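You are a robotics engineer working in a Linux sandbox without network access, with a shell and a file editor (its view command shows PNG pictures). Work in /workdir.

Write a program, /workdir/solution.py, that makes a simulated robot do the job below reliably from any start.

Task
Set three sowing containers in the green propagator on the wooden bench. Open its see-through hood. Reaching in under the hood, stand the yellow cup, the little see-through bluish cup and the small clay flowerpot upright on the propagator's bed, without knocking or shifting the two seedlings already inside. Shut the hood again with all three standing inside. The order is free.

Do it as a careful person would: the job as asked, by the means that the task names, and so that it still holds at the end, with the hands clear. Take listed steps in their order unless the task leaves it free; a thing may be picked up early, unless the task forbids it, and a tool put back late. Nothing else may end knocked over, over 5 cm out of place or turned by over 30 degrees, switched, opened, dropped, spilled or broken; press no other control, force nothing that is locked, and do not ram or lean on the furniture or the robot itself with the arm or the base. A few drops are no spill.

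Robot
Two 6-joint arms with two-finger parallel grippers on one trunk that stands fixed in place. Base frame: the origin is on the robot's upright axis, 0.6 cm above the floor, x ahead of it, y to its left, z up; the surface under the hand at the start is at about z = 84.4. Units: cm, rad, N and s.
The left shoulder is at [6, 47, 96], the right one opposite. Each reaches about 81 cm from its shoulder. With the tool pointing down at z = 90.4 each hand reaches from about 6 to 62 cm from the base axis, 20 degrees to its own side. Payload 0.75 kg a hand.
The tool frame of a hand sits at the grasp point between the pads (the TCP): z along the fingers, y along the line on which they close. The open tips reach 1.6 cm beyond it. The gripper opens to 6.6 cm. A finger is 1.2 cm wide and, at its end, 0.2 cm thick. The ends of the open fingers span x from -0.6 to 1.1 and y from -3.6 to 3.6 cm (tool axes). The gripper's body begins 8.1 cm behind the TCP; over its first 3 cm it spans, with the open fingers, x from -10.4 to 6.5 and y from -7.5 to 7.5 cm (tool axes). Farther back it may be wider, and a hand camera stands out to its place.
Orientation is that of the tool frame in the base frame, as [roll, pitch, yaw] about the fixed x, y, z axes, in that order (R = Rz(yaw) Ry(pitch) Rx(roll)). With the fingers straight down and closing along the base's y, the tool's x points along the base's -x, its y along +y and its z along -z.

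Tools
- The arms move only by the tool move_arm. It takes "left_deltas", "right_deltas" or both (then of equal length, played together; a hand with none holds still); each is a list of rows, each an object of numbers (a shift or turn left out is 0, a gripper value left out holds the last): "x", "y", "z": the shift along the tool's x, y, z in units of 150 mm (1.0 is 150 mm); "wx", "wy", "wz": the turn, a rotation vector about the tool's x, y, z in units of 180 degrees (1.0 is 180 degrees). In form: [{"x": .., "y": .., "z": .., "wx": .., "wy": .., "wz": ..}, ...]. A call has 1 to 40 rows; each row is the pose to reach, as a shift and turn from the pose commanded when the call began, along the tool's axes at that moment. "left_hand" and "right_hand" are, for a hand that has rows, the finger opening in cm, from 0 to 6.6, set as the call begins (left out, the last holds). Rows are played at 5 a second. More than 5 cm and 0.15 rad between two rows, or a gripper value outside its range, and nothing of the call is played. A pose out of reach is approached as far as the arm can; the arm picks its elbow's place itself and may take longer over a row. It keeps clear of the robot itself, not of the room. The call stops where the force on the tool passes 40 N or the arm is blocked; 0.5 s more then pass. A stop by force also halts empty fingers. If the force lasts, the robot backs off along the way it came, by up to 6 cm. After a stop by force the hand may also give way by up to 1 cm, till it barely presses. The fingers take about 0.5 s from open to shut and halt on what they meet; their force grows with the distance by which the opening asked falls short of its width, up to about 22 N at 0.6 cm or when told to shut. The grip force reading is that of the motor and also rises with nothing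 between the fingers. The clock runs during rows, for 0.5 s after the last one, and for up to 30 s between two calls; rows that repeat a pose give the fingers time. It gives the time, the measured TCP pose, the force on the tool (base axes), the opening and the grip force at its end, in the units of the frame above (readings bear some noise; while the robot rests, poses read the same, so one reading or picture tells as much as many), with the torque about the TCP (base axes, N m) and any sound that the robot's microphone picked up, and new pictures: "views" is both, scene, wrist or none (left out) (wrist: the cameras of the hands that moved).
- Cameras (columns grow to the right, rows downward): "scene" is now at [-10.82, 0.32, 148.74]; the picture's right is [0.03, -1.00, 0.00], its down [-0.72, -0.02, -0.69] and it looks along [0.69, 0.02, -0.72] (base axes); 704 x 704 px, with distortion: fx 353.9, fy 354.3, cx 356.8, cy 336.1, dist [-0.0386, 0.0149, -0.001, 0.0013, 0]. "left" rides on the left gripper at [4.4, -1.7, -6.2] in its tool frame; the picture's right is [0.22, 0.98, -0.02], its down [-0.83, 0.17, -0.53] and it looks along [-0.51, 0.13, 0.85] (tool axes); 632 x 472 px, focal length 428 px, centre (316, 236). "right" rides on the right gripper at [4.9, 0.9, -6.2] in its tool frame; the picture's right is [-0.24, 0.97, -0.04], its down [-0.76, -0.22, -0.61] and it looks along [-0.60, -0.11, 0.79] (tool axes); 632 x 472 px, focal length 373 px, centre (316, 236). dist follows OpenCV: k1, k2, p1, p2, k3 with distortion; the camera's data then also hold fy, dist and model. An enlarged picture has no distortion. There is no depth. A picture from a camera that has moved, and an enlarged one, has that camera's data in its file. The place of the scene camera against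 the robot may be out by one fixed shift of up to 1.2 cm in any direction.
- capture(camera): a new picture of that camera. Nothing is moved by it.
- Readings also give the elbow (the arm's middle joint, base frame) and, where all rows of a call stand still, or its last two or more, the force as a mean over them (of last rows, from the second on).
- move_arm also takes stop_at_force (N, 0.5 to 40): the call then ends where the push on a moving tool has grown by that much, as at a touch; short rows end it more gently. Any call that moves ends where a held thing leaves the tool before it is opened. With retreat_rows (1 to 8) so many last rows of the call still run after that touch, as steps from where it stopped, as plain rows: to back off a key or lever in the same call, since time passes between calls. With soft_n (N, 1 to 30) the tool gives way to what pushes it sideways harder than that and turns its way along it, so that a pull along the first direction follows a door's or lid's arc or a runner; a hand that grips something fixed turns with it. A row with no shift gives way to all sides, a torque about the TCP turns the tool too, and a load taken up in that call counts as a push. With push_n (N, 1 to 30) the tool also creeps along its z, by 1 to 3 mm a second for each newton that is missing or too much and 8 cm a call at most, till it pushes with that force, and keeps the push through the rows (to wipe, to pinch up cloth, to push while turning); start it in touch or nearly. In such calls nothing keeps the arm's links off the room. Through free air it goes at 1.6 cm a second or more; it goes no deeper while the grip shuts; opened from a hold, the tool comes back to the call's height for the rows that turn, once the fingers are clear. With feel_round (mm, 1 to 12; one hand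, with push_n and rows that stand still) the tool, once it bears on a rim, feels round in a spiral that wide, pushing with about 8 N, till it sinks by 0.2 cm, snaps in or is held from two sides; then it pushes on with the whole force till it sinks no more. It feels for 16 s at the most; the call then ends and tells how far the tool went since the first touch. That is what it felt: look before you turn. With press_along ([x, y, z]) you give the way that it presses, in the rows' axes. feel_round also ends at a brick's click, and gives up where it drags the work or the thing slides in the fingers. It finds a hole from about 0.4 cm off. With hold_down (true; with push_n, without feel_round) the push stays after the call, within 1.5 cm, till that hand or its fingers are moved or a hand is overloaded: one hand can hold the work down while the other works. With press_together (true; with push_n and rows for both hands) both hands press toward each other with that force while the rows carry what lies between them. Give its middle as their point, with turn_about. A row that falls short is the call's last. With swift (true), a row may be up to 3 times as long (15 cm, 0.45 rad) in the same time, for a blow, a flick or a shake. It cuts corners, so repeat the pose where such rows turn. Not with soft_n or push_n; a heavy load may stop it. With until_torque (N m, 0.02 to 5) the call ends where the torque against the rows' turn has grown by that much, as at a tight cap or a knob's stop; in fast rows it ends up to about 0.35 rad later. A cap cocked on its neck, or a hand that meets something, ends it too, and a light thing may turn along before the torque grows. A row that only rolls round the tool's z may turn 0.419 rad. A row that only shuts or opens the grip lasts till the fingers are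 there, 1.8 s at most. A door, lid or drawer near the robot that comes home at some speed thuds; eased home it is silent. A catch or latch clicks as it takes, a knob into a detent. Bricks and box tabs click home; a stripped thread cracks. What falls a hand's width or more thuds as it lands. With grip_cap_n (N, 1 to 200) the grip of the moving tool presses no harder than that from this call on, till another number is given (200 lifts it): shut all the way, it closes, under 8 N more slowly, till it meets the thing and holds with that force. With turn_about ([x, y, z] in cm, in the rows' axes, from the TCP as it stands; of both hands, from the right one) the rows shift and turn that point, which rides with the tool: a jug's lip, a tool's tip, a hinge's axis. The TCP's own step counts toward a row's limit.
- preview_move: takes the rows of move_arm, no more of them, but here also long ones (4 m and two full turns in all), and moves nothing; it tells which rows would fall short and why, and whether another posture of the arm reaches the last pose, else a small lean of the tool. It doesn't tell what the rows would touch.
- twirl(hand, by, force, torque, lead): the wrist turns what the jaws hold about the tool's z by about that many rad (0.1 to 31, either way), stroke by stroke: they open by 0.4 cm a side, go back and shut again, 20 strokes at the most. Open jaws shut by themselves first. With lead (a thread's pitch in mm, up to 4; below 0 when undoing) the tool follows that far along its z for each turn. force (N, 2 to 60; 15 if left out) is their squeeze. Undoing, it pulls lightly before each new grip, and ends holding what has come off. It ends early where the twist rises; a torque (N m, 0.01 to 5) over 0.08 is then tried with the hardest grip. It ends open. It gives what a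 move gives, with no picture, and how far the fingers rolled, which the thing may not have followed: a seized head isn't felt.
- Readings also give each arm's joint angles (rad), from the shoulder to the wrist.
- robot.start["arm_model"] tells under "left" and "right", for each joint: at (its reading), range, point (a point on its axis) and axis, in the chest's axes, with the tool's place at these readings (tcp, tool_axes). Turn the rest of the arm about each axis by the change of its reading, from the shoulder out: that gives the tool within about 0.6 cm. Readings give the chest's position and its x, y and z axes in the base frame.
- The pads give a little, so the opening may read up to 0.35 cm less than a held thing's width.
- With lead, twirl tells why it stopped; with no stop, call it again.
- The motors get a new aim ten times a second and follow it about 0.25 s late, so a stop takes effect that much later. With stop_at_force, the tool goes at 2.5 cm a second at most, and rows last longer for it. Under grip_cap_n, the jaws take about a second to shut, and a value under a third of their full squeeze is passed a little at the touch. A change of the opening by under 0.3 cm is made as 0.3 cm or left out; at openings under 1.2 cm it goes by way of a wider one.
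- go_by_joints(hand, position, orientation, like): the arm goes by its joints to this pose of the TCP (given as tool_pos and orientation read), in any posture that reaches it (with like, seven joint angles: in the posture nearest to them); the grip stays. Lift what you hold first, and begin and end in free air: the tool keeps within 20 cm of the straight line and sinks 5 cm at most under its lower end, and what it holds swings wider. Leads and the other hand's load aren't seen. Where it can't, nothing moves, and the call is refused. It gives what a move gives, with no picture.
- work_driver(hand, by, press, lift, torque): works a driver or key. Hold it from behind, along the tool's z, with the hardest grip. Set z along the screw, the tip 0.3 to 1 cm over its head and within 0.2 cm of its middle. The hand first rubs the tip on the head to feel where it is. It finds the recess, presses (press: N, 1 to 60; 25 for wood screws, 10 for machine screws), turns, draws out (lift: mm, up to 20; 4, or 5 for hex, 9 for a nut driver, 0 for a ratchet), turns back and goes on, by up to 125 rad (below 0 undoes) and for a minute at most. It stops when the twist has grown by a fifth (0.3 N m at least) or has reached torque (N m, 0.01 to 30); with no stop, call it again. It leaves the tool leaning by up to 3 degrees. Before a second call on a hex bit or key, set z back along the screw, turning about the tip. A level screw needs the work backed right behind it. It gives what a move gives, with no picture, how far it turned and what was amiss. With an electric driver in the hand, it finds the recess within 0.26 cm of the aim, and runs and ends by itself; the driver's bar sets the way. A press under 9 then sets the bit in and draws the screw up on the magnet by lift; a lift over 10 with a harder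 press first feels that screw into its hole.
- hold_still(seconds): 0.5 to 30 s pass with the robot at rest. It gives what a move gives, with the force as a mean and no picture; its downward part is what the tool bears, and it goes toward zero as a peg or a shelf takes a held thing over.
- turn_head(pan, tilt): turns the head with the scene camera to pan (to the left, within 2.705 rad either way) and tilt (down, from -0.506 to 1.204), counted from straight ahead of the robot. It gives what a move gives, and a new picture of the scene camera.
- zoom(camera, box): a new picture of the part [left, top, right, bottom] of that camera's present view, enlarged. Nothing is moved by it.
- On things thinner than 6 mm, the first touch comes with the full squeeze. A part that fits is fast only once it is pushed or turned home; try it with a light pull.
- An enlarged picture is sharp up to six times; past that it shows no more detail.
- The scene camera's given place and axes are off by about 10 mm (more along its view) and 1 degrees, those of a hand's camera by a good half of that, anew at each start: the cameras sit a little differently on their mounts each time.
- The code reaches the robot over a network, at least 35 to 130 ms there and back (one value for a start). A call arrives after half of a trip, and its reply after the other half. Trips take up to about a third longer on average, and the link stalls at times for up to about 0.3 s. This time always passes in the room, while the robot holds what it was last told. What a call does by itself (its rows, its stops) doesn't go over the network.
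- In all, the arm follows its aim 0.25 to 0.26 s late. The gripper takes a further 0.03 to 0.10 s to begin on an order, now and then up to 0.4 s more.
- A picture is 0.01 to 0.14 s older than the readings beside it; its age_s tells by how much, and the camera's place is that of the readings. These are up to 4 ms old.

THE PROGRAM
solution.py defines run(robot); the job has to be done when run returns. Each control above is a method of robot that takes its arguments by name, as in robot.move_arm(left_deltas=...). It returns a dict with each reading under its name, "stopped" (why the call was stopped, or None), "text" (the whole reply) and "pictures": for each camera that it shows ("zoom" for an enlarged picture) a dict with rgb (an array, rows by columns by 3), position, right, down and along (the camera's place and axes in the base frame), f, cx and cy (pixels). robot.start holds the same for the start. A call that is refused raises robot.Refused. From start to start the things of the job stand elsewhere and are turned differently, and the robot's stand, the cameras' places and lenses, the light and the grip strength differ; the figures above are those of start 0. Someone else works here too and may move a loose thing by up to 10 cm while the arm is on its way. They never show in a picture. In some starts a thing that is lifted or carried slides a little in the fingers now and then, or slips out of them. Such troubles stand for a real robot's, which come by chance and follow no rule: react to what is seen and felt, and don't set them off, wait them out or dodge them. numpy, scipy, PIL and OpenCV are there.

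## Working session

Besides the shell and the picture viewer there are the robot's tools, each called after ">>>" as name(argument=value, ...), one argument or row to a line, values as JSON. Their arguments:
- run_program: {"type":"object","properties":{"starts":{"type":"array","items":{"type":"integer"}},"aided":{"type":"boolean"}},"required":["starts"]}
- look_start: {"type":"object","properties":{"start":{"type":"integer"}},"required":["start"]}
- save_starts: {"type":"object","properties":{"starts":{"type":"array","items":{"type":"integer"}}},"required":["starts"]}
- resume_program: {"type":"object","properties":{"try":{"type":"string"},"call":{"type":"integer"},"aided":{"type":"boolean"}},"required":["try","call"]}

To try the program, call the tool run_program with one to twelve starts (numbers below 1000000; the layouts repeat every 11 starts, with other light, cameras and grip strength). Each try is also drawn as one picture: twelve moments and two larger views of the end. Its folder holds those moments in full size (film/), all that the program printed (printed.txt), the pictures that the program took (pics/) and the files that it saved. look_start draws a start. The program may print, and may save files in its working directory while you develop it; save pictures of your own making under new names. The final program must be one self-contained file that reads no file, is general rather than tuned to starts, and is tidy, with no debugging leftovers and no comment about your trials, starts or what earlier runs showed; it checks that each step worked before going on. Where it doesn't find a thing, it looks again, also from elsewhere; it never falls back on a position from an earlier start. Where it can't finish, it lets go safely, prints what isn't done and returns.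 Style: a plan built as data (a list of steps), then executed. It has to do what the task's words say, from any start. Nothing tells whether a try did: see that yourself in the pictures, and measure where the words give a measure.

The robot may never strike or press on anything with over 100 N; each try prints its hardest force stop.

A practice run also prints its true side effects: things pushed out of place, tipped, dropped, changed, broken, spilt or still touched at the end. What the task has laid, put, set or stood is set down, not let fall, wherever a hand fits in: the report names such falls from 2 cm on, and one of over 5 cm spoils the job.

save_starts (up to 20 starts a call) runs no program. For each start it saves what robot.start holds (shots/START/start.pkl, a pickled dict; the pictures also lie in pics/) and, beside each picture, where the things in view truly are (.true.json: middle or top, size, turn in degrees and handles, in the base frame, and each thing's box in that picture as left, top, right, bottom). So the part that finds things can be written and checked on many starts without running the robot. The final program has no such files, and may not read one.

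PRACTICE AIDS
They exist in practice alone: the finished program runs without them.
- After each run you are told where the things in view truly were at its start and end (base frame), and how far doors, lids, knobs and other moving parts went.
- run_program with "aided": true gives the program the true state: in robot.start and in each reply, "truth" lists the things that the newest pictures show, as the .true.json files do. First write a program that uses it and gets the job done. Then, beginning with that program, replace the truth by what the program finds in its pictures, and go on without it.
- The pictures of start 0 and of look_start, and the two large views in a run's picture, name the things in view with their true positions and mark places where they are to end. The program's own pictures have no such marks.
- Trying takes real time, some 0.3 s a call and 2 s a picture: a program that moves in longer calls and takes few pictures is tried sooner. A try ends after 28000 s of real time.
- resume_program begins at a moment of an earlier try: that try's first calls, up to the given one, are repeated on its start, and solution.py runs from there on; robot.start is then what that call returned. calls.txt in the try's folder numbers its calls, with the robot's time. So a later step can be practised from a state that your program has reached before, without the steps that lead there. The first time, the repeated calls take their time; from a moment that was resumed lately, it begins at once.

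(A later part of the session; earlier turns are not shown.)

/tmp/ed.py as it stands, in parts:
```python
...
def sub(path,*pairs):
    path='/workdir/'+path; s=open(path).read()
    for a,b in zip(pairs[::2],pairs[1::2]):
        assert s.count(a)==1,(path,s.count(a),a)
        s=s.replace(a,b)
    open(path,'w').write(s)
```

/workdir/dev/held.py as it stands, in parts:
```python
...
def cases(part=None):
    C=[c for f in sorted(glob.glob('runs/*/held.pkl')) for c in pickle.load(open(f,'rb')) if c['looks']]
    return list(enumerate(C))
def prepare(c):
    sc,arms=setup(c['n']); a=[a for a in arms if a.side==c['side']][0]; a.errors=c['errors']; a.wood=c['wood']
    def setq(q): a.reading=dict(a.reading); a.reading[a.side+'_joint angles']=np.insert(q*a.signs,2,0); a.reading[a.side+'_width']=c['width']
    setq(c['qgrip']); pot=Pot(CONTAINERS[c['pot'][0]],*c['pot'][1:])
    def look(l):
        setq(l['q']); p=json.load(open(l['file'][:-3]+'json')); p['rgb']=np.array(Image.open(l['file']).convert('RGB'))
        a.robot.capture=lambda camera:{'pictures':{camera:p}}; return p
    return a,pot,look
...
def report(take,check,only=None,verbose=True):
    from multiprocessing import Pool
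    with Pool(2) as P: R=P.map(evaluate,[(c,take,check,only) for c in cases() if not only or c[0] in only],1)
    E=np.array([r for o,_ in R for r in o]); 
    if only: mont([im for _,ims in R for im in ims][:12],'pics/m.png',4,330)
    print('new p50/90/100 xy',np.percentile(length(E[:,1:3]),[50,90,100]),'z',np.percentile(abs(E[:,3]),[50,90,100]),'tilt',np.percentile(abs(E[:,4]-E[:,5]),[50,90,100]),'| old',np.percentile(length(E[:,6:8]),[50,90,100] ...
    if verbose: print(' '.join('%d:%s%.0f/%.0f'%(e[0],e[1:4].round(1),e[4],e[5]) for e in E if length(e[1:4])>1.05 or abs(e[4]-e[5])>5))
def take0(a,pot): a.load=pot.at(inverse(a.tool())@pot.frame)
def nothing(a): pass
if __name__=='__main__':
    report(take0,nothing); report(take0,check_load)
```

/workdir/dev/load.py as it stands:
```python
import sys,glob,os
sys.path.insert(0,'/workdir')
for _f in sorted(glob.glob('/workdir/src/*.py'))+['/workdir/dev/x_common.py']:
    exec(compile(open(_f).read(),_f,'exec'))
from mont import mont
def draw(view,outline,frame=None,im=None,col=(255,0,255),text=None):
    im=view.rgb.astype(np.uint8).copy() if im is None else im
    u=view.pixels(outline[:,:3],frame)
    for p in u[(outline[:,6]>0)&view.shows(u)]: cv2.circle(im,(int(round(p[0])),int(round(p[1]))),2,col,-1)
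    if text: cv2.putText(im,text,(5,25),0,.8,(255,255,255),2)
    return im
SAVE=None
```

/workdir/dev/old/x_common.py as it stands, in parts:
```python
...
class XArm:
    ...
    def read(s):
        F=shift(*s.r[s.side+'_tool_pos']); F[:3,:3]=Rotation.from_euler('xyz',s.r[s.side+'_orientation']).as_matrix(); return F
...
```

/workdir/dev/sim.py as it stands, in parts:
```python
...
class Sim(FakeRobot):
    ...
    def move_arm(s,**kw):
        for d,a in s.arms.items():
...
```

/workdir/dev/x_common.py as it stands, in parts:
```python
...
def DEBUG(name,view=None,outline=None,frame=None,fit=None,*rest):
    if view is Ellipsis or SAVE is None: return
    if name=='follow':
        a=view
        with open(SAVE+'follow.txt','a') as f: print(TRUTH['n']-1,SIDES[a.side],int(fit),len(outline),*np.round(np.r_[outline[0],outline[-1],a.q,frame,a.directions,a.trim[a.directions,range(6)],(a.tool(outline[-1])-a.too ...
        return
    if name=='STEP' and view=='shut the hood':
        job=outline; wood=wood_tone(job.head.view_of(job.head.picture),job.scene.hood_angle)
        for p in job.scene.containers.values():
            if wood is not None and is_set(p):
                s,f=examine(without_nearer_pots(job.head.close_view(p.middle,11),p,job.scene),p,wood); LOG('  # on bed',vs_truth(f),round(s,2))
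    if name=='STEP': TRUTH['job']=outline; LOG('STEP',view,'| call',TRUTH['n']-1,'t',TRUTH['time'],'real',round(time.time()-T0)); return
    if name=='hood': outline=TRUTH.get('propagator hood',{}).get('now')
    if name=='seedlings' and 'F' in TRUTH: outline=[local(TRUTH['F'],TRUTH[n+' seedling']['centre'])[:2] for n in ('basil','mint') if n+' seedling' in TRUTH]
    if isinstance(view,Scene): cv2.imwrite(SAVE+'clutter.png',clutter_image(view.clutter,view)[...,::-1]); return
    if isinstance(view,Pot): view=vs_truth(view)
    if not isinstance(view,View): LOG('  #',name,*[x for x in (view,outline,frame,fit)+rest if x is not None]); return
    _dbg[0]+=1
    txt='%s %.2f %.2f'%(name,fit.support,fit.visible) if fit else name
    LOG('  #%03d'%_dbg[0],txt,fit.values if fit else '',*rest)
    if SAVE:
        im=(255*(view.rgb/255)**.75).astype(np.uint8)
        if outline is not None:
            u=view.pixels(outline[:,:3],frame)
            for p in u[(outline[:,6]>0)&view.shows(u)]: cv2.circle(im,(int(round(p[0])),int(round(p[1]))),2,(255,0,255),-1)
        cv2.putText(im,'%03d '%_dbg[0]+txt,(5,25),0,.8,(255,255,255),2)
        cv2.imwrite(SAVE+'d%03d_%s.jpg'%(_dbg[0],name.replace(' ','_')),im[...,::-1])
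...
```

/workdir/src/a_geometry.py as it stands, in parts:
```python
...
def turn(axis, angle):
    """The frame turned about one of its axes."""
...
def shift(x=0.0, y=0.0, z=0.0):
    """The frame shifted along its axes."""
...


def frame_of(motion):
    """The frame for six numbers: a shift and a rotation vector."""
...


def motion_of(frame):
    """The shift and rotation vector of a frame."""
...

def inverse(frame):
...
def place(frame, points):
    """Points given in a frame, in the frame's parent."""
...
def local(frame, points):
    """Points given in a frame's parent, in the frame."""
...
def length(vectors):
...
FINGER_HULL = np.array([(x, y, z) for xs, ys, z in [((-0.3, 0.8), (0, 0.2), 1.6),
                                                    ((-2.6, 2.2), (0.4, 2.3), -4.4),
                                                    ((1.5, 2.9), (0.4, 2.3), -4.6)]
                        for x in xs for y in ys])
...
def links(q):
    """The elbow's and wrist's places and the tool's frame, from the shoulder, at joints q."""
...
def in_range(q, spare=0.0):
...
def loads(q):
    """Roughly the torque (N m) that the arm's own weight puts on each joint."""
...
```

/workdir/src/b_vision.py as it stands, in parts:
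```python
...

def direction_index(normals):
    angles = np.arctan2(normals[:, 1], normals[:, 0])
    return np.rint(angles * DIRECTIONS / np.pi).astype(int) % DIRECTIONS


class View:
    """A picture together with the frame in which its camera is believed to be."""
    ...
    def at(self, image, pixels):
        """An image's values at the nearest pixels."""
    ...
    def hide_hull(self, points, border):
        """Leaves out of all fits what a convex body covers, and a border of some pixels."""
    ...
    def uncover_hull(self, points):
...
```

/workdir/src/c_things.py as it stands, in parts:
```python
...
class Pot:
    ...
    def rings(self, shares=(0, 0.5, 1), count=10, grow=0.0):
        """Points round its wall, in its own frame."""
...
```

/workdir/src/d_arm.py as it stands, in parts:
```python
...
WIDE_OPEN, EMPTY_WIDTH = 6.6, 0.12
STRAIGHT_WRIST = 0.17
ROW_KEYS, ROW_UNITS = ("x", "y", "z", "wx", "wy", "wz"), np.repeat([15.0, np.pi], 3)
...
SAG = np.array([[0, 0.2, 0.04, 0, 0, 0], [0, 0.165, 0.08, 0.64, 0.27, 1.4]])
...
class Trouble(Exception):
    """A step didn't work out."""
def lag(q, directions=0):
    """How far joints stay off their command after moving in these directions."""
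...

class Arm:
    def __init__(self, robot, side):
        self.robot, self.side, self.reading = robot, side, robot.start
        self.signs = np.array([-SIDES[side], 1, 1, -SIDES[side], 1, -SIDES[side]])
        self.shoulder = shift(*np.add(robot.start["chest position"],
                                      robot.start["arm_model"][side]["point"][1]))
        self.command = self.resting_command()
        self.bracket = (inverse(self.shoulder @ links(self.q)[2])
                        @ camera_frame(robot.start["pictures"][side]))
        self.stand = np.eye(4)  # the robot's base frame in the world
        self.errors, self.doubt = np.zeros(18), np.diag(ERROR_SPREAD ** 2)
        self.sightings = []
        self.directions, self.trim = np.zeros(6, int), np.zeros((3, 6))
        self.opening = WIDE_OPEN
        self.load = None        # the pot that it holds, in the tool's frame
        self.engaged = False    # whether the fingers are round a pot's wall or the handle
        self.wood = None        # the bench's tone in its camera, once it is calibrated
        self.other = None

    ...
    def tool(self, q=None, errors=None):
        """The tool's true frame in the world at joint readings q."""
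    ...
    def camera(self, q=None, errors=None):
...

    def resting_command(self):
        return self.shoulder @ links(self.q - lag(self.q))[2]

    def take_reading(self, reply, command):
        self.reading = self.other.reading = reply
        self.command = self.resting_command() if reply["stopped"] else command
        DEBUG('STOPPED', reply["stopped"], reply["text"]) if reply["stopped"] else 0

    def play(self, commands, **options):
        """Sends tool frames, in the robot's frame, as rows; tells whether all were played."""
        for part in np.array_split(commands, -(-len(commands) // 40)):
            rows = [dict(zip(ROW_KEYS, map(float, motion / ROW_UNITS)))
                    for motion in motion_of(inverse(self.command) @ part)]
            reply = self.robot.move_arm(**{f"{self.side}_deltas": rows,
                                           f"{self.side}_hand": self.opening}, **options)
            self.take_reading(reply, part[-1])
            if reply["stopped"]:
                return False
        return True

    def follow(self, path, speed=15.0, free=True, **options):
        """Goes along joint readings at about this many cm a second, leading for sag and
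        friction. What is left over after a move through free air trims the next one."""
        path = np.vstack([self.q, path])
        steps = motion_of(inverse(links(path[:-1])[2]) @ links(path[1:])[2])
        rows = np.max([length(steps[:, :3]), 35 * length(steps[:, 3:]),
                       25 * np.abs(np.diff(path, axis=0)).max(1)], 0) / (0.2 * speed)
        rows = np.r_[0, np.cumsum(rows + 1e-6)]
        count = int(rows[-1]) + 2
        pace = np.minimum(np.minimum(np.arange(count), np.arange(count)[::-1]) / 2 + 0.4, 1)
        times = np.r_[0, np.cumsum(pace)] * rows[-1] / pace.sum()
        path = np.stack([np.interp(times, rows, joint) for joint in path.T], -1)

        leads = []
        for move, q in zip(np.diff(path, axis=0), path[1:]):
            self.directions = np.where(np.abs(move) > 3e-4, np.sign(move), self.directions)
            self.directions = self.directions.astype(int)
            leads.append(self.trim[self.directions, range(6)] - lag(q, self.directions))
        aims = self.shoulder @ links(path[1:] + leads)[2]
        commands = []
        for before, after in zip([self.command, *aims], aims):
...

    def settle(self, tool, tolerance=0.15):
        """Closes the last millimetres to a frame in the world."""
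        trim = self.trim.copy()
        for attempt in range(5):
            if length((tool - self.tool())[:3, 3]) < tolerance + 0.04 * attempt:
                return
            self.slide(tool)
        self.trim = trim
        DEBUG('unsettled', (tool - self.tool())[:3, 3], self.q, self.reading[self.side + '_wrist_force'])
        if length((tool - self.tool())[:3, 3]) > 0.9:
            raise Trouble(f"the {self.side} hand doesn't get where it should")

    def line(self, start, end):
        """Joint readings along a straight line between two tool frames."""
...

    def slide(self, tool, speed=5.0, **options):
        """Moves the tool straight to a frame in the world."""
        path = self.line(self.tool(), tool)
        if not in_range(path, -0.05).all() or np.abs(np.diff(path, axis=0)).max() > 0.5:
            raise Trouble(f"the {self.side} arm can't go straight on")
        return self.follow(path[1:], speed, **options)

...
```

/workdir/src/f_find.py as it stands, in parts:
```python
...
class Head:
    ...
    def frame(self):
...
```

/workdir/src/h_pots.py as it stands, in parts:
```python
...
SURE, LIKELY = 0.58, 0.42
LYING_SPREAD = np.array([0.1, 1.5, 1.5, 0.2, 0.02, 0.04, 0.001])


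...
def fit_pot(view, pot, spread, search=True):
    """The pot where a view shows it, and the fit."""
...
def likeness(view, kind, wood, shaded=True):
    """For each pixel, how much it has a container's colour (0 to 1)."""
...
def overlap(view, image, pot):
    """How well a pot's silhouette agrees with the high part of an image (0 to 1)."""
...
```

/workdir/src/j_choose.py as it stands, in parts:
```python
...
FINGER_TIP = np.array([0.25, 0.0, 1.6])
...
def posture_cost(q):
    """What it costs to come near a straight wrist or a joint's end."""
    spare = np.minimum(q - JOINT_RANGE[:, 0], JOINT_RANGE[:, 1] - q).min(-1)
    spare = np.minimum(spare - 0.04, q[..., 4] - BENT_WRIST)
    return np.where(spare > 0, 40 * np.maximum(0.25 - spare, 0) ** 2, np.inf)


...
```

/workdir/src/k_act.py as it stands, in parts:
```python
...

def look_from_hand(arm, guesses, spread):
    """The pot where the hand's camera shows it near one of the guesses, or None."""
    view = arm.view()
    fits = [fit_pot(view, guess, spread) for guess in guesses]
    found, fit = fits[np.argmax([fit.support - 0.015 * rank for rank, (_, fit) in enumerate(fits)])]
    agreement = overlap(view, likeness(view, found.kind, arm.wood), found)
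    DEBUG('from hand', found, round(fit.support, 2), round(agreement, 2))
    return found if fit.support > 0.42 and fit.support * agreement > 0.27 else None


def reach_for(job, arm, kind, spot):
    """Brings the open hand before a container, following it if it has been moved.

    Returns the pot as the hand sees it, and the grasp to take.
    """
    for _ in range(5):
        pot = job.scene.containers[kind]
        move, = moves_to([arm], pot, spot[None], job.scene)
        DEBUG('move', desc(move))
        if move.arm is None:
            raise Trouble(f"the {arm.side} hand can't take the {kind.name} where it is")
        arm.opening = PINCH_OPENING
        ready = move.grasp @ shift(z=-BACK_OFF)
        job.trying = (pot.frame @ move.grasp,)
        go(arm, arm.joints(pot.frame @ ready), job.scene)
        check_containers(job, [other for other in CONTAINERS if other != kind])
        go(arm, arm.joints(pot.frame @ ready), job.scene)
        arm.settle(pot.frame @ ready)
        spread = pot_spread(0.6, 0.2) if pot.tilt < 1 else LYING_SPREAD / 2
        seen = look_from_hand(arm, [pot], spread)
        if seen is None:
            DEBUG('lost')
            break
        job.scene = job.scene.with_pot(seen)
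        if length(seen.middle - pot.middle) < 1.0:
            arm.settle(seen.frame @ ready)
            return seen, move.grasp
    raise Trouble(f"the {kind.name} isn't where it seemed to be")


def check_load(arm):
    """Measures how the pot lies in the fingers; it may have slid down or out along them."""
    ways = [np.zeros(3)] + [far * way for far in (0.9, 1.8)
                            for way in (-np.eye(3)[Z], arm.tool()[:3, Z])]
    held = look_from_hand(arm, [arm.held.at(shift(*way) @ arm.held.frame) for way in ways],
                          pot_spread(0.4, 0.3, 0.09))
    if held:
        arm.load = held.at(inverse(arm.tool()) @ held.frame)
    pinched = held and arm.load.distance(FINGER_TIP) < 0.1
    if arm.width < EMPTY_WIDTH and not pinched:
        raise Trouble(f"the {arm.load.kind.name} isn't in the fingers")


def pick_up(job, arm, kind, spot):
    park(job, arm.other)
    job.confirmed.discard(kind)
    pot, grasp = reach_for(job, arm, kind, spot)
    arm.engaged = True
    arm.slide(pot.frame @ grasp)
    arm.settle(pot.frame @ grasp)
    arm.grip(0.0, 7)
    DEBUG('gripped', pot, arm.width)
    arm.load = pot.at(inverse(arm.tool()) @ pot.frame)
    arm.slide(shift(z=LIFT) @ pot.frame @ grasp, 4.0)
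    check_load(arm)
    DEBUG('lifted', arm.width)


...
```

```bash
cd /workdir; cat dev/ed.py; cat dev/sim.py
```

```text
import sys
def sub(path,*pairs):
    path='/workdir/'+path; s=open(path).read()
    for a,b in zip(pairs[::2],pairs[1::2]):
        assert s.count(a)==1,(path,s.count(a),a)
        s=s.replace(a,b)
    open(path,'w').write(s)
import load as L
from g1 import *
L.SAG=L.SAG*0; L.FRICTION=L.FRICTION*0
class Sim(FakeRobot):
    class Refused(Exception): pass
    def __init__(s,i):
        super().__init__(i); s.r=dict(s.start); s.arms={d:Arm(s,d) for d in SIDES}; s.q={d:a.q for d,a in s.arms.items()}; s.t=0; s.jumps=0
    def reply(s):
        for d,a in s.arms.items(): s.r[d+'_joint angles']=np.insert(s.q[d]*a.signs,2,0)
        s.r['stopped']=None; s.r['text']=''; return dict(s.r)
    def move_arm(s,**kw):
        for d,a in s.arms.items():
            if d+'_deltas' in kw:
                rows=kw[d+'_deltas']; s.t+=len(rows)*.2+.6; M=np.array([[r[k] for k in ROW_KEYS] for r in rows])*ROW_UNITS
                q=joints_for(links(s.q[d])[2]@frame_of(M)); assert in_range(q,-.06).all(),q; s.q[d]=q[-1]; s.r[d+'_width']=max(.5,kw[d+'_hand'])
        return s.reply()
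    def go_by_joints(s,hand,like,**kw): s.q[hand]=np.delete(like,2)*s.arms[hand].signs; s.jumps+=1; return s.reply()
def simulate(i,seed=None):
    r=Sim(i); sc,stand=truth_scene(truth(i)); rng=np.random.default_rng(seed); log=[]
    f=sc.clutter.filled.any(2); g=Clutter.centres()[:,:,0]; f=f|(ndimage.binary_dilation(f,iterations=3)&(g[...,1]<-60))|((g[...,0]>15)&(g[...,1]>-12))|((g[...,0]>-8)&(g[...,1]>28))
    sc=replace(sc,clutter=Clutter(np.repeat(f[...,None],32,2),sc.clutter.bare))
    if seed is not None:
        k=CONTAINERS[rng.integers(3)]; p=sc.containers[k]
        for _ in range(100):
            a=rng.uniform(0,7); s=(p.foot+rng.uniform(4,10)*np.array([np.cos(a),np.sin(a),0]))[None]
            if sc.clutter.room(s)[0]>5 and base_distance(s)[0]>4 and gap_to_pots(p,s,sc.without(k).containers.values())[0]>1: sc=sc.with_pot(p.at(shift(*s[0]))); log.append('moved %s %s'%(k.name[:4],s[0,:2])); break
    if seed is not None and seed>=100:
        sc,stand=truth_scene(truth(i)); log=[]; from h4 import parked; arms=parked(i)[1]
        f='/tmp/plan%d.pkl'%i
        if not os.path.exists(f): pickle.dump([(CONTAINERS.index(p.kind),m.spot) for p,m in choose_moves(arms,list(sc.containers.values()),replace(sc,hood_angle=HOOD_OPEN))],open(f,'wb'))
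        M=pickle.load(open(f,'rb')); n=rng.integers(3); sc=replace(sc,hood_angle=HOOD_OPEN)
        for k,s in M[:n]: sc=sc.with_pot(sc.containers[CONTAINERS[k]].at(shift(*s)))
        k=CONTAINERS[M[n][0]]; p=sc.containers[k]
        while 1:
            g=ground_under(np.array([rng.uniform(-14,12),rng.uniform(-42,-5),0])); l=p.lying(g,rng.uniform(0,6.28)); w=place(l.frame,l.rings())
            if sc.without(k).thing_distance(w).min()>.3 and sc.support_distance(w).min()>-.3 and (g[2]==0 or (abs(g[:2])<[10,18]).all()): break
        sc=sc.with_pot(l); log.append('TROUBLE lying %s #%d %s mouth %.0f'%(k.name[:4],n,g,np.degrees(np.arctan2(l.frame[1,2],l.frame[0,2]))))
    def locate(job):
        job.scene=sc
        for a in job.arms: a.stand=stand
    def fit_looks(arm,looks,h): arm.sightings=looks
    L.ATTEMPTS=3
    def look(arm,pot,spread): return pot[0].varied(rng.normal(size=7)*spread*(.4 if arm.load else .4)*[1,1,bool(arm.load),1,1,1,1])
    def dbg(name,*a):
        if name in('planned','TROUBLE','narrow route','arrangement') or name=='swing' and a[1]>3 or name=='carry route' and not a[1]: log.append(' '.join(map(str,(name,)+a)))
    L.locate_propagator=locate; L.fit_looks=fit_looks; L.wood_tone=lambda *a:np.zeros(3); L.seedlings_in=lambda v:sc.seedlings; L.look_at_hood=lambda j:0
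    L.find_container=lambda j,k:0; L.check_containers=L.seems_gone=lambda *a:0; L.map_clutter=lambda v,s:sc.clutter; L.look_from_hand=look; L.DEBUG=dbg; L.print=lambda *a:log.append(str(a[0])) if not isinstance(a[0],Exception) else 0
    class V: eye=np.zeros(3)
    Arm.view=lambda s:V(); Head.close_view=lambda *a:V()
    t0=time.time(); L._run(r); print('==',i,seed,'robot %.0f cpu %.0f jumps %d'%(r.t,time.time()-t0,r.jumps),log[-1])
    if VERBOSE or any('TROUBLE' in l for l in log): print('\n'.join('     '+l for l in log[:-1] if VERBOSE or 'planned' not in l))
VERBOSE='-v' in sys.argv
if __name__=='__main__':
    for a in sys.argv[1:]:
        if a!='-v': simulate(*map(int,a.split(':')))
```

```bash
cd /workdir; grep -n "options" src/*.py | grep -v "k_act"; cat > /tmp/e1.py <<'E'
import sys; sys.path.insert(0,'/workdir/dev')
from ed import sub
s=open('/workdir/src/d_arm.py').read()
a=s.index('    def resting_command'); b=s.index('    def settle(')
s=s[:a]+'''    def resting_command(self):
        """The frame that the robot takes as commanded at the start and after a stop."""
        return self.shoulder @ links(self.q - np.radians(SAG[1]) * loads(self.q))[2]

    def commands_along(self, path):
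        """Tool frames, in the robot's frame, that lead joint readings by sag and friction."""
        leads = []
        for move, q in zip(np.diff(path, axis=0), path[1:]):
            self.directions = np.where(np.abs(move) > 3e-4, np.sign(move).astype(int),
                                       self.directions)
            leads.append(self.trim[self.directions, range(6)] - lag(q, self.directions))
        DEBUG('lead', self, leads[-1])
        aims = self.shoulder @ links(path[1:] + leads)[2]
        commands = []
        for before, after in zip([self.command, *aims], aims):
            motion = motion_of(inverse(before) @ after)
            parts = int(max(length(motion[:3]) / 4.8, length(motion[3:]) / 0.14)) + 1
            commands += [before @ frame_of(motion * (k + 1) / parts) for k in range(parts)]
        return np.array(commands + commands[-1:])

    def play(self, commands):
        """Sends tool frames, in the robot's frame, as rows; returns what stopped them, if any."""
        for part in np.array_split(commands, -(-len(commands) // 40)):
            rows = [dict(zip(ROW_KEYS, map(float, motion / ROW_UNITS)))
                    for motion in motion_of(inverse(self.command) @ part)]
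            self.reading = self.other.reading = self.robot.move_arm(
                **{f"{self.side}_deltas": rows, f"{self.side}_hand": self.opening})
            self.command = part[-1]
            if self.reading["stopped"]:
                DEBUG('STOPPED', self.reading["stopped"], self.reading["text"])
                for arm in (self, self.other):
                    arm.command = arm.resting_command()
                break
        return self.reading["stopped"]

    def follow(self, path, speed=15.0, free=True):
        """Goes along joint readings at about this many cm a second; tells whether it got through.

        The friction in a stretched arm can read as a force, so it goes on after a stop there.
        What is left over after a move through free air trims the next one.
        """
        start = self.q
        for _ in range(5):
            path = paced(np.vstack([self.q, path]), speed)
            stop = self.play(self.commands_along(path))
            DEBUG('follow', self, path, None, free and not stop)
            if not (stop and "force" in stop and self.q[2] < STRETCHED_ELBOW):
                break
            path = path[np.argmin(length(path - self.q)):]
        if free and stop:
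            raise Trouble(f"the {self.side} arm {stop.split(';')[0]}")
        if free:
            self.trim *= 0.5 if np.abs(path[-1] - start).max() > 0.4 else 1
            self.trim[self.directions, range(6)] += 0.7 * np.clip(path[-1] - self.q, -0.01, 0.01)
            self.trim = np.clip(self.trim, -0.02, 0.02)
        return not stop

'''+s[b:]
a=s.index('    def slide(')
s=s[:a]+'''    def slide(self, tool, speed=5.0, free=True):
        """Moves the tool straight to a frame in the world."""
        path = self.line(self.tool(), tool)
        if not in_range(path, -0.05).all() or np.abs(np.diff(path, axis=0)).max() > 0.5:
            raise Trouble(f"the {self.side} arm can't go straight on")
        return self.follow(path[1:], speed, free)

    def grip(self, opening, rows=5):
        self.opening = opening
        if all(self.play(np.array([self.command] * rows)) for _ in range(3)):
            raise Trouble(f"the {self.side} fingers were halted")

    def view(self, coarse=False):
        """A new picture of the hand's camera, with the fingers left out."""
        picture = self.robot.capture(camera=self.side)["pictures"][self.side]
        view = View(halved(picture) if coarse else picture, self.camera())
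        self.hide_fingers(view)
        return view

    def hide_fingers(self, view):
        for side in (1, -1):
            corners = (FINGER_HULL + [0, self.width / 2, 0]) * [1, side, 1]
            view.hide_hull(place(self.tool(), corners), view.size[X] // 52)
        if self.load:
            wall = place(self.load.frame, self.load.rings((0.6, 1), 24))
            view.uncover_hull(place(self.tool(), wall[wall[:, X] > 1.8]))


'''
open('/workdir/src/d_arm.py','w').write(s)
sub('src/d_arm.py','STRAIGHT_WRIST = 0.17','STRAIGHT_WRIST, STRETCHED_ELBOW = 0.17, 0.9',
'''class Arm:
''','''def paced(path, speed):
    """A path of joint readings cut into rows for a speed, with a soft start and end."""
    steps = motion_of(inverse(links(path[:-1])[2]) @ links(path[1:])[2])
    swing = np.abs(np.diff(path, axis=0)).max(1) * np.where(path[1:, 2] < STRETCHED_ELBOW, 50, 25)
    rows = np.max([length(steps[:, :3]), 35 * length(steps[:, 3:]), swing], 0) / (0.2 * speed)
    rows = np.r_[0, np.cumsum(rows + 1e-6)]
    count = int(rows[-1]) + 2
    pace = np.minimum(np.minimum(np.arange(count), np.arange(count)[::-1]) / 2 + 0.4, 1)
    times = np.r_[0, np.cumsum(pace)] * rows[-1] / pace.sum()
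    return np.stack([np.interp(times, rows, joint) for joint in path.T], -1)


class Arm:
''',
'''        self.load = None        # the pot that it holds, in the tool's frame
''','''        self.load = None        # the pot that it holds, in the tool's frame
        self.taken = None       # that pot's frame when it was pinched, on its own y axis
''')
sub('src/b_vision.py','''def direction_index''','''def halved(picture):
    """A picture without distortion at half its size."""
    rgb = cv2.resize(np.asarray(picture["rgb"]), None, fx=0.5, fy=0.5, interpolation=cv2.INTER_AREA)
    return dict(rgb=rgb, f=picture["f"] / 2,
                cx=picture["cx"] / 2 - 0.25, cy=picture["cy"] / 2 - 0.25)


def direction_index''')
s=open('/workdir/src/k_act.py').read()
a=s.index('def look_from_hand'); b=s.index('def reach_for')
s=s[:a]+'''def look_from_hand(arm, guesses, spread):
    """The pot where the hand's camera shows it, near the first guess or another; or None."""
    def sureness(result):
        pot, fit = result
        return (fit.support * overlap(view, colour, pot)
                - 0.02 * length(pot.middle - guesses[0].middle))

    view = arm.view(coarse=True)
    colour = likeness(view, guesses[0].kind, arm.wood)
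    view.tone = np.dstack([view.tone, np.float32(0.3 * colour)])
    best = max((fit_pot(view, guess, spread) for guess in guesses), key=sureness)
    DEBUG('from hand', best[0], round(best[1].support, 2), round(overlap(view, colour, best[0]), 2))
    return best[0] if sureness(best) > 0.3 else None


'''+s[b:]
a=s.index('def check_load'); b=s.index('    if held:\n')
s=s[:a]+'''def check_load(arm):
    """Measures how the pot lies in the fingers; it may have swung or slid down in them."""
    slid = [arm.load.at(arm.tool() @ arm.taken @ shift(z=-down)) for down in (0, 0.8, 1.6)]
    held = look_from_hand(arm, [arm.held] + slid, PINCHED_SPREAD)
'''+s[b:]
open('/workdir/src/k_act.py','w').write(s)
sub('src/k_act.py','''    arm.load = pot.at(inverse(arm.tool()) @ pot.frame)
''','''    arm.taken = inverse(arm.tool()) @ pot.frame @ turn(Z, np.arctan2(-grasp[X, 3], grasp[Y, 3]))
    arm.load = pot.at(arm.taken)
''')
sub('src/h_pots.py','''LYING_SPREAD = np.array([0.1, 1.5, 1.5, 0.2, 0.02, 0.04, 0.001])
''','''LYING_SPREAD = np.array([0.1, 1.5, 1.5, 0.2, 0.02, 0.04, 1e-5])
PINCHED_SPREAD = np.array([0.35, 0.25, 0.3, 0.04, 0.1, 1e-5, 1e-5])
''')
sub('src/j_choose.py','''    """What it costs to come near a straight wrist or a joint's end."""''','''    """What it costs to come near a straight wrist, a stretched elbow or a joint's end."""''',
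'''    return np.where(spare > 0, 40 * np.maximum(0.25 - spare, 0) ** 2, np.inf)''',
'''    stretch = 28 * np.maximum(STRETCHED_ELBOW - 0.05 - q[..., 2], 0)
    return np.where(spare > 0, 40 * np.maximum(0.25 - spare, 0) ** 2 + stretch, np.inf)''')
sub('dev/x_common.py',"    if name=='follow':\n        a=view\n","    if name=='lead': view.lead=outline; return\n    if name=='follow':\n        a=view; frame=a.lead\n")
sub('dev/sim.py',"s.q[d]=q[-1];","s.q[d]=q[-1]; s.low.append(round(float(q[:,2].min()),2)) if len(rows)<8 and abs(M).max()<1e-6 else 0;","s.t=0; s.jumps=0","s.t=0; s.low=[]","jumps %d'%(r.t,time.time()-t0,r.jumps)","elbow %s'%(r.t,time.time()-t0,sorted(set(r.low))[:4])")
E
python3 /tmp/e1.py; ./sim2.sh "-v 0 2 4 6 8 10" "-v 1 3 5 7 9" | grep -v arrangement
```

```text
src/d_arm.py:146:    def play(self, commands, **options):
src/d_arm.py:152:                                           f"{self.side}_hand": self.opening}, **options)
src/d_arm.py:158:    def follow(self, path, speed=15.0, free=True, **options):
src/d_arm.py:182:        played = self.play(np.array(commands + commands[-1:]), **options)
src/d_arm.py:210:    def slide(self, tool, speed=5.0, **options):
src/d_arm.py:215:        return self.follow(path[1:], speed, **options)
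src/d_arm.py:217:    def grip(self, opening, rows=5, **options):
src/d_arm.py:219:        return self.play(np.array([self.command] * rows), **options)
== 0 None robot 434 cpu 82 elbow [1.02, 1.03, 1.08, 1.12] All three stand under the shut hood.
     planned clay flowerpot l 15.9 [-1.5  6. ] lean 41 flip 1 via (r 1.0 [-14. -29.] lean 25 flip 1)
     planned bluish cup l 11.3 [-5.8 14.4] lean 33 flip 1 via (r 1.0 [-14. -29.] lean 33 flip 1)
     planned yellow cup r 5.1 [ -4.2 -14.4] lean 49 flip 0
     narrow route 0.3
== 2 None robot 347 cpu 88 elbow [0.94, 1.06, 1.1, 1.26] All three stand under the shut hood.
     planned bluish cup r 2.1 [ -5.8 -14.4] lean 33 flip 1
     planned yellow cup r 8.4 [-3. -6.] lean 49 flip 0
     planned clay flowerpot l 12.5 [-5.  13.2] lean 41 flip 1 via (r 0.9 [-14. -29.] lean 41 flip 1)
     narrow route 0.3
== 4 None robot 278 cpu 104 elbow [0.77, 1.05, 1.08, 1.23] All three stand under the shut hood.
     planned yellow cup l 6.3 [-4.2 13.2] lean 49 flip 0
     planned clay flowerpot l 10.0 [-1.5 -7.2] lean 49 flip 1
     planned bluish cup l 2.5 [ -6.6 -14.4] lean 33 flip 1
     narrow route 0.3
== 6 None robot 392 cpu 59 elbow [0.67, 0.85, 0.9, 0.91] All three stand under the shut hood.
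     narrow route 0.3
     planned bluish cup l 2.7 [-6.6 15.6] lean 26 flip 1
     planned clay flowerpot l 9.9 [-5.  -3.6] lean 41 flip 1 via (r 0.9 [ -2. -33.] lean 33 flip 1)
     planned yellow cup l 10.6 [ -5.  -14.4] lean 49 flip 1
== 8 None robot 318 cpu 72 elbow [0.84, 0.85, 0.91, 1.04] All three stand under the shut hood.
     narrow route 0.6
     planned yellow cup l 6.6 [-4.2 -3.6] lean 49 flip 1
     planned bluish cup l 3.6 [-6.6 15.6] lean 26 flip 1
     planned clay flowerpot r 3.2 [ -5.8 -14.4] lean 41 flip 1
== 10 None robot 297 cpu 65 elbow [0.87, 1.14, 1.42, 1.51] All three stand under the shut hood.
     planned bluish cup l 24.6 [  3.  -10.8] lean 58 flip 1
     planned yellow cup l 11.7 [-3.   7.2] lean 49 flip 0
     planned clay flowerpot l 6.5 [ -5.8 -14.4] lean 49 flip 1
== 1 None robot 311 cpu 105 elbow [1.01, 1.33, 1.48, 1.55] All three stand under the shut hood.
     planned bluish cup l 25.8 [ 4.5 -7.2] lean 58 flip 1
     planned yellow cup l 4.5 [-5.  -4.8] lean 41 flip 0
     planned clay flowerpot l 11.6 [ -5.8 -14.4] lean 49 flip 1
     narrow route 0.6
== 3 None robot 344 cpu 64 elbow [0.61, 0.66, 0.81, 1.01] All three stand under the shut hood.
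     planned yellow cup l 4.4 [ -5.  -14.4] lean 41 flip 1
     planned clay flowerpot l 27.1 [-5.8 -4.8] lean 33 flip 1 via (l 17.7 [ -6. -45.] lean 58 flip 1)
     planned bluish cup l 4.0 [-6.6  4.8] lean 33 flip 1
== 5 None robot 360 cpu 92 elbow [0.95, 1.04, 1.19, 1.32] All three stand under the shut hood.
     narrow route 0.3
     planned clay flowerpot l 10.4 [-4.2 12. ] lean 41 flip 1 via (r 0.9 [-14. -33.] lean 15 flip 1)
     planned bluish cup r 3.8 [-5.8 -3.6] lean 41 flip 1
     planned yellow cup r 5.2 [ -4.2 -14.4] lean 49 flip 0
== 7 None robot 374 cpu 83 elbow [0.98, 1.02, 1.04, 1.08] All three stand under the shut hood.
     planned bluish cup l 6.2 [-6.6 14.4] lean 41 flip 1
     planned yellow cup l 12.3 [-5.   3.6] lean 49 flip 1 via (r 1.0 [-14. -29.] lean 33 flip 1)
     planned clay flowerpot r 4.3 [ -5.  -13.2] lean 49 flip 1
== 9 None robot 382 cpu 70 elbow [0.72, 0.75, 0.85, 0.98] All three stand under the shut hood.
     planned bluish cup l 3.0 [-5.8 -4.8] lean 26 flip 1
     planned clay flowerpot l 3.8 [-4.2  4.8] lean 41 flip 1
     planned yellow cup l 12.2 [ -5.  -14.4] lean 41 flip 1 via (r 1.4 [-14. -37.] lean 41 flip 0)
```

```bash
cd /workdir; grep -E "planned|# move|calibrated|examined" runs/019_start14/debug.txt | cut -c1-170; cat dev/k3.py
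```

```text
  # calibrated left [ 2.43  1.8  -1.28 -0.   -0.    0.01  0.    0.   -0.01 -0.    0.01  0.01  0.33  0.02  0.48 -0.01 -0.   -0.01] 6
  # calibrated right [ 3.27  1.83 -0.94 -0.    0.    0.03  0.    0.    0.   -0.08  0.01  0.02  0.18 -0.1  -0.16  0.    0.    0.  ] 6
  # examined yellow mid [ 16.28 -35.19   4.96] tilt 0 | true-est [-0.15  0.55 -0.06] tilt 0 dr -0.02 0.79
  # examined bluish mid [ -0.93 -24.37   2.97] tilt 0 | true-est [ 0.03  0.36 -0.07] tilt 0 dr -0.02 0.74
  # examined clay f mid [ 21.61 -22.95   3.26] tilt 0 | true-est [-0.23  0.34 -0.06] tilt 0 dr -0.02 0.73
  # planned yellow cup l 4.4 [ -5.  -14.4] lean 41 flip 1
  # planned clay flowerpot l 21.1 [-5.8 -4.8] lean 33 flip 1 via (l 11.9 [ -2. -45.] lean 58 flip 0)
  # planned bluish cup l 3.6 [-6.6  4.8] lean 33 flip 1
  # move l 4.0 [ -5.  -14.4] lean 41 flip 1
  # move l 11.9 [ -2. -45.] lean 58 flip 0
  # move l 2.1 [-5.8 -4.8] lean 33 flip 1
  # move l 3.5 [-6.6  4.8] lean 33 flip 1
from h6 import *
def take(arms,pot,s):
    s=s.without(pot.kind)
    grasps = turn(Z, HEADINGS) @ np.array([pinch_frame(pot, *pinch) for pinch in PINCHES])[:, None]
    _, leans, rolls = np.array(PINCHES).T[..., None]
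    w=(2 * (2.2 - pinch_depth(pot, leans)) ** 2 + 60 * np.maximum(leans - 0.87, 0)+ (rolls == 0))
    best=(np.inf,'')
    for a in arms:
        c=holding_cost(a,pot.frame@grasps,s)[0]+w; i=np.unravel_index(c.argmin(),c.shape)
        if c[i]<best[0]: best=(c[i],'%s %.1f L%.0f f%d'%(a.side[0],c[i],np.degrees(leans[i[0],0]),rolls[i[0],0]>0))
    return best
for lay in map(int,sys.argv[1:]):
  for i in range(lay,76,11):
    sc,arms=parked(i); out=[]
    for k in CONTAINERS:
        p=sc.containers[k]; d=min(length((a.root(a.errors)[:3,3]-p.foot)[:2]) for a in arms)
        o=take(arms,p,replace(sc,hood_angle=HOOD_OPEN).without(*CONTAINERS))
        if o[0]>4: out.append('%s %s d%.1f open %s shut %s'%(k.name[:4],p.foot[:2].round(0),d,o[1],take(arms,p,replace(sc,hood_angle=0.))[1]))
    if out: print(lay,i,arms[0].root(arms[0].errors)[:2,3].round(0),' || '.join(out))
```

```bash
cd /workdir; python3 - <<'E'
import sys; sys.path.insert(0,'/workdir/dev')
from ed import sub
sub('dev/held.py',"def take0(a,pot): a.load=pot.at(inverse(a.tool())@pot.frame)","def take0(a,pot):\n    p=local(pot.frame,a.tool()[:3,3]); a.taken=inverse(a.tool())@pot.frame@turn(Z,np.arctan2(-p[X],p[Y])); a.load=pot.at(a.taken)","report(take0,nothing); report(take0,check_load)","report(take0,check_load,eval(sys.argv[1]) if sys.argv[1:] else None)")
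E
export OMP_NUM_THREADS=1; python3 dev/held.py; python3 dev/held.py "[2,13,17,37,18]"
```

```text
new p50/90/100 xy [0.2  0.58 0.84] z [0.22 0.48 0.75] tilt [0.78 2.72 4.25] | old [0.24 0.75 1.11] [0.21 0.55 2.25]

new p50/90/100 xy [0.19 0.35 0.6 ] z [0.3  0.4  0.75] tilt [1.9  4.21 4.25] | old [0.36 0.67 1.08] [0.28 1.28 2.25]
```

View /workdir/pics/m.png

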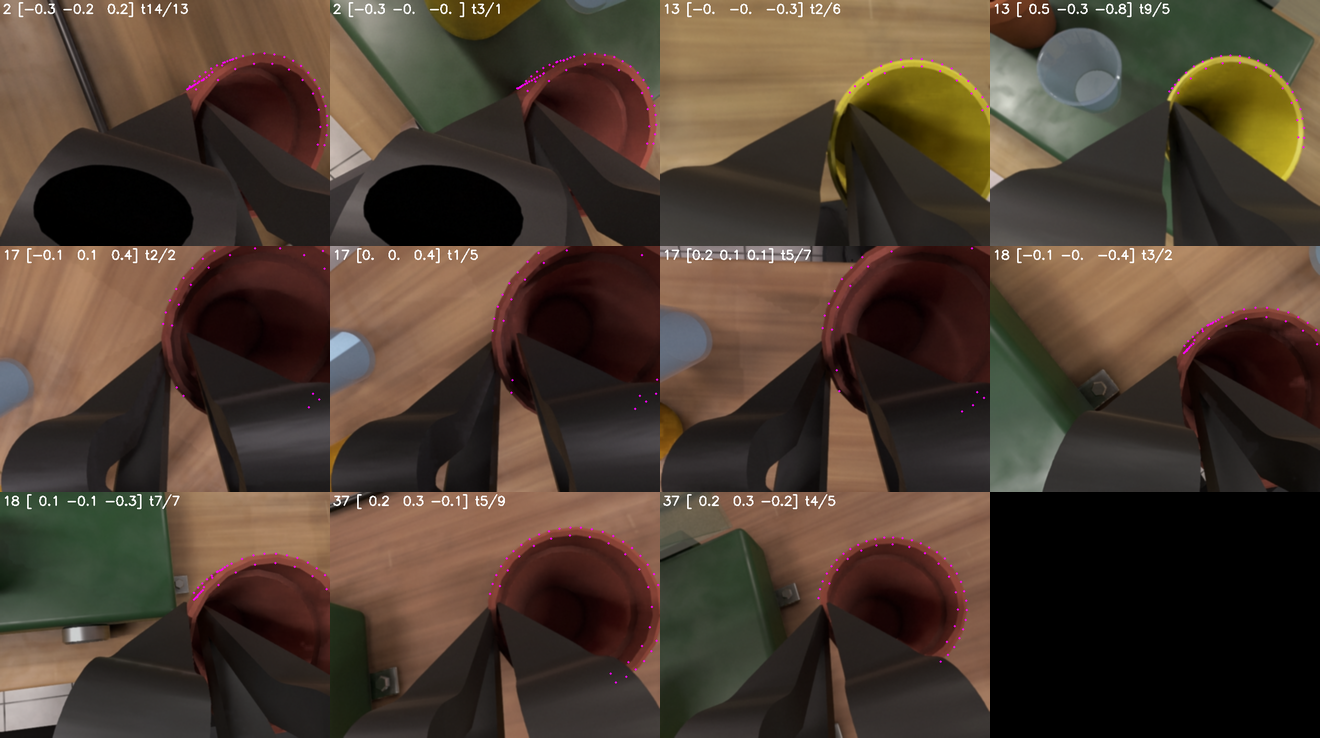

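```bash
cd /workdir; cat > dev/held3.py <<'E'
from held import *
def f(ic):
    i,c=ic; a,pot,look=prepare(c); take0(a,pot); dep=lambda:a.load.height-local(a.load.frame,FINGER_TIP)[Z]; o=[dep()]
    for l in c['looks']: look(l); check_load(a); o.append(dep())
    return '%d%s:'%(i,pot.kind.name[0])+' '.join('%.1f'%x for x in o)
from multiprocessing import Pool
with Pool(2) as P: print(' | '.join(P.map(f,cases(),1)))
E
export OMP_NUM_THREADS=1; python3 dev/held3.py
```

```text
0b:0.5 0.0 -0.0 -0.0 | 1y:1.9 1.7 1.7 | 2c:1.7 1.3 1.4 | 3y:1.7 1.9 1.9 | 4c:0.6 0.4 0.5 | 5c:2.0 2.2 2.2 | 6b:1.6 1.7 1.8 | 7y:1.4 1.4 1.3 | 8b:0.8 0.5 0.4 | 9c:1.1 1.4 1.4 | 10b:2.2 2.2 2.3 | 11c:1.7 1.5 1.4 | 12y:1.8 1.7 1.7 | 13y:1.6 1.7 0.8 | 14b:0.4 0.4 0.4 | 15y:1.0 1.2 1.2 | 16c:2.3 2.3 2.3 | 17c:2.3 2.0 2.1 2.3 | 18c:2.1 2.1 2.1 | 19y:1.2 1.3 0.9 1.1 1.3 | 20c:1.8 1.9 1.8 1.8 1.8 1.8 | 21b:1.8 1.9 2.0 2.0 | 22b:2.0 2.1 | 23b:1.8 1.8 1.8 1.8 1.8 1.8 | 24c:1.0 1.2 1.1 1.1 1.1 1.0 | 25b:1.7 1.8 1.8 1.8 1.8 | 26y:1.1 1.2 1.2 1.2 1.2 1.3 | 27b:1.4 1.1 1.5 1.5 1.5 1.5 | 28c:2.1 1.9 1.9 1.8 | 29c:1.8 1.8 1.9 1.8 1.9 | 30y:0.9 0.9 | 31y:0.9 0.9 0.9 0.9 0.9 | 32y:0.9 1.1 1.2 1.2 1.1 | 33c:1.0 1.2 1.2 1.2 1.2 1.2 | 34b:1.5 1.5 1.5 1.5 1.5 1.5 | 35y:1.2 1.5 1.5 1.5 1.6 1.6 1.6 | 36b:2.3 2.2 2.2 2.0 2.0 2.1 | 37c:1.0 0.9 -0.4 | 38c:1.5 1.2 1.2 1.1
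```

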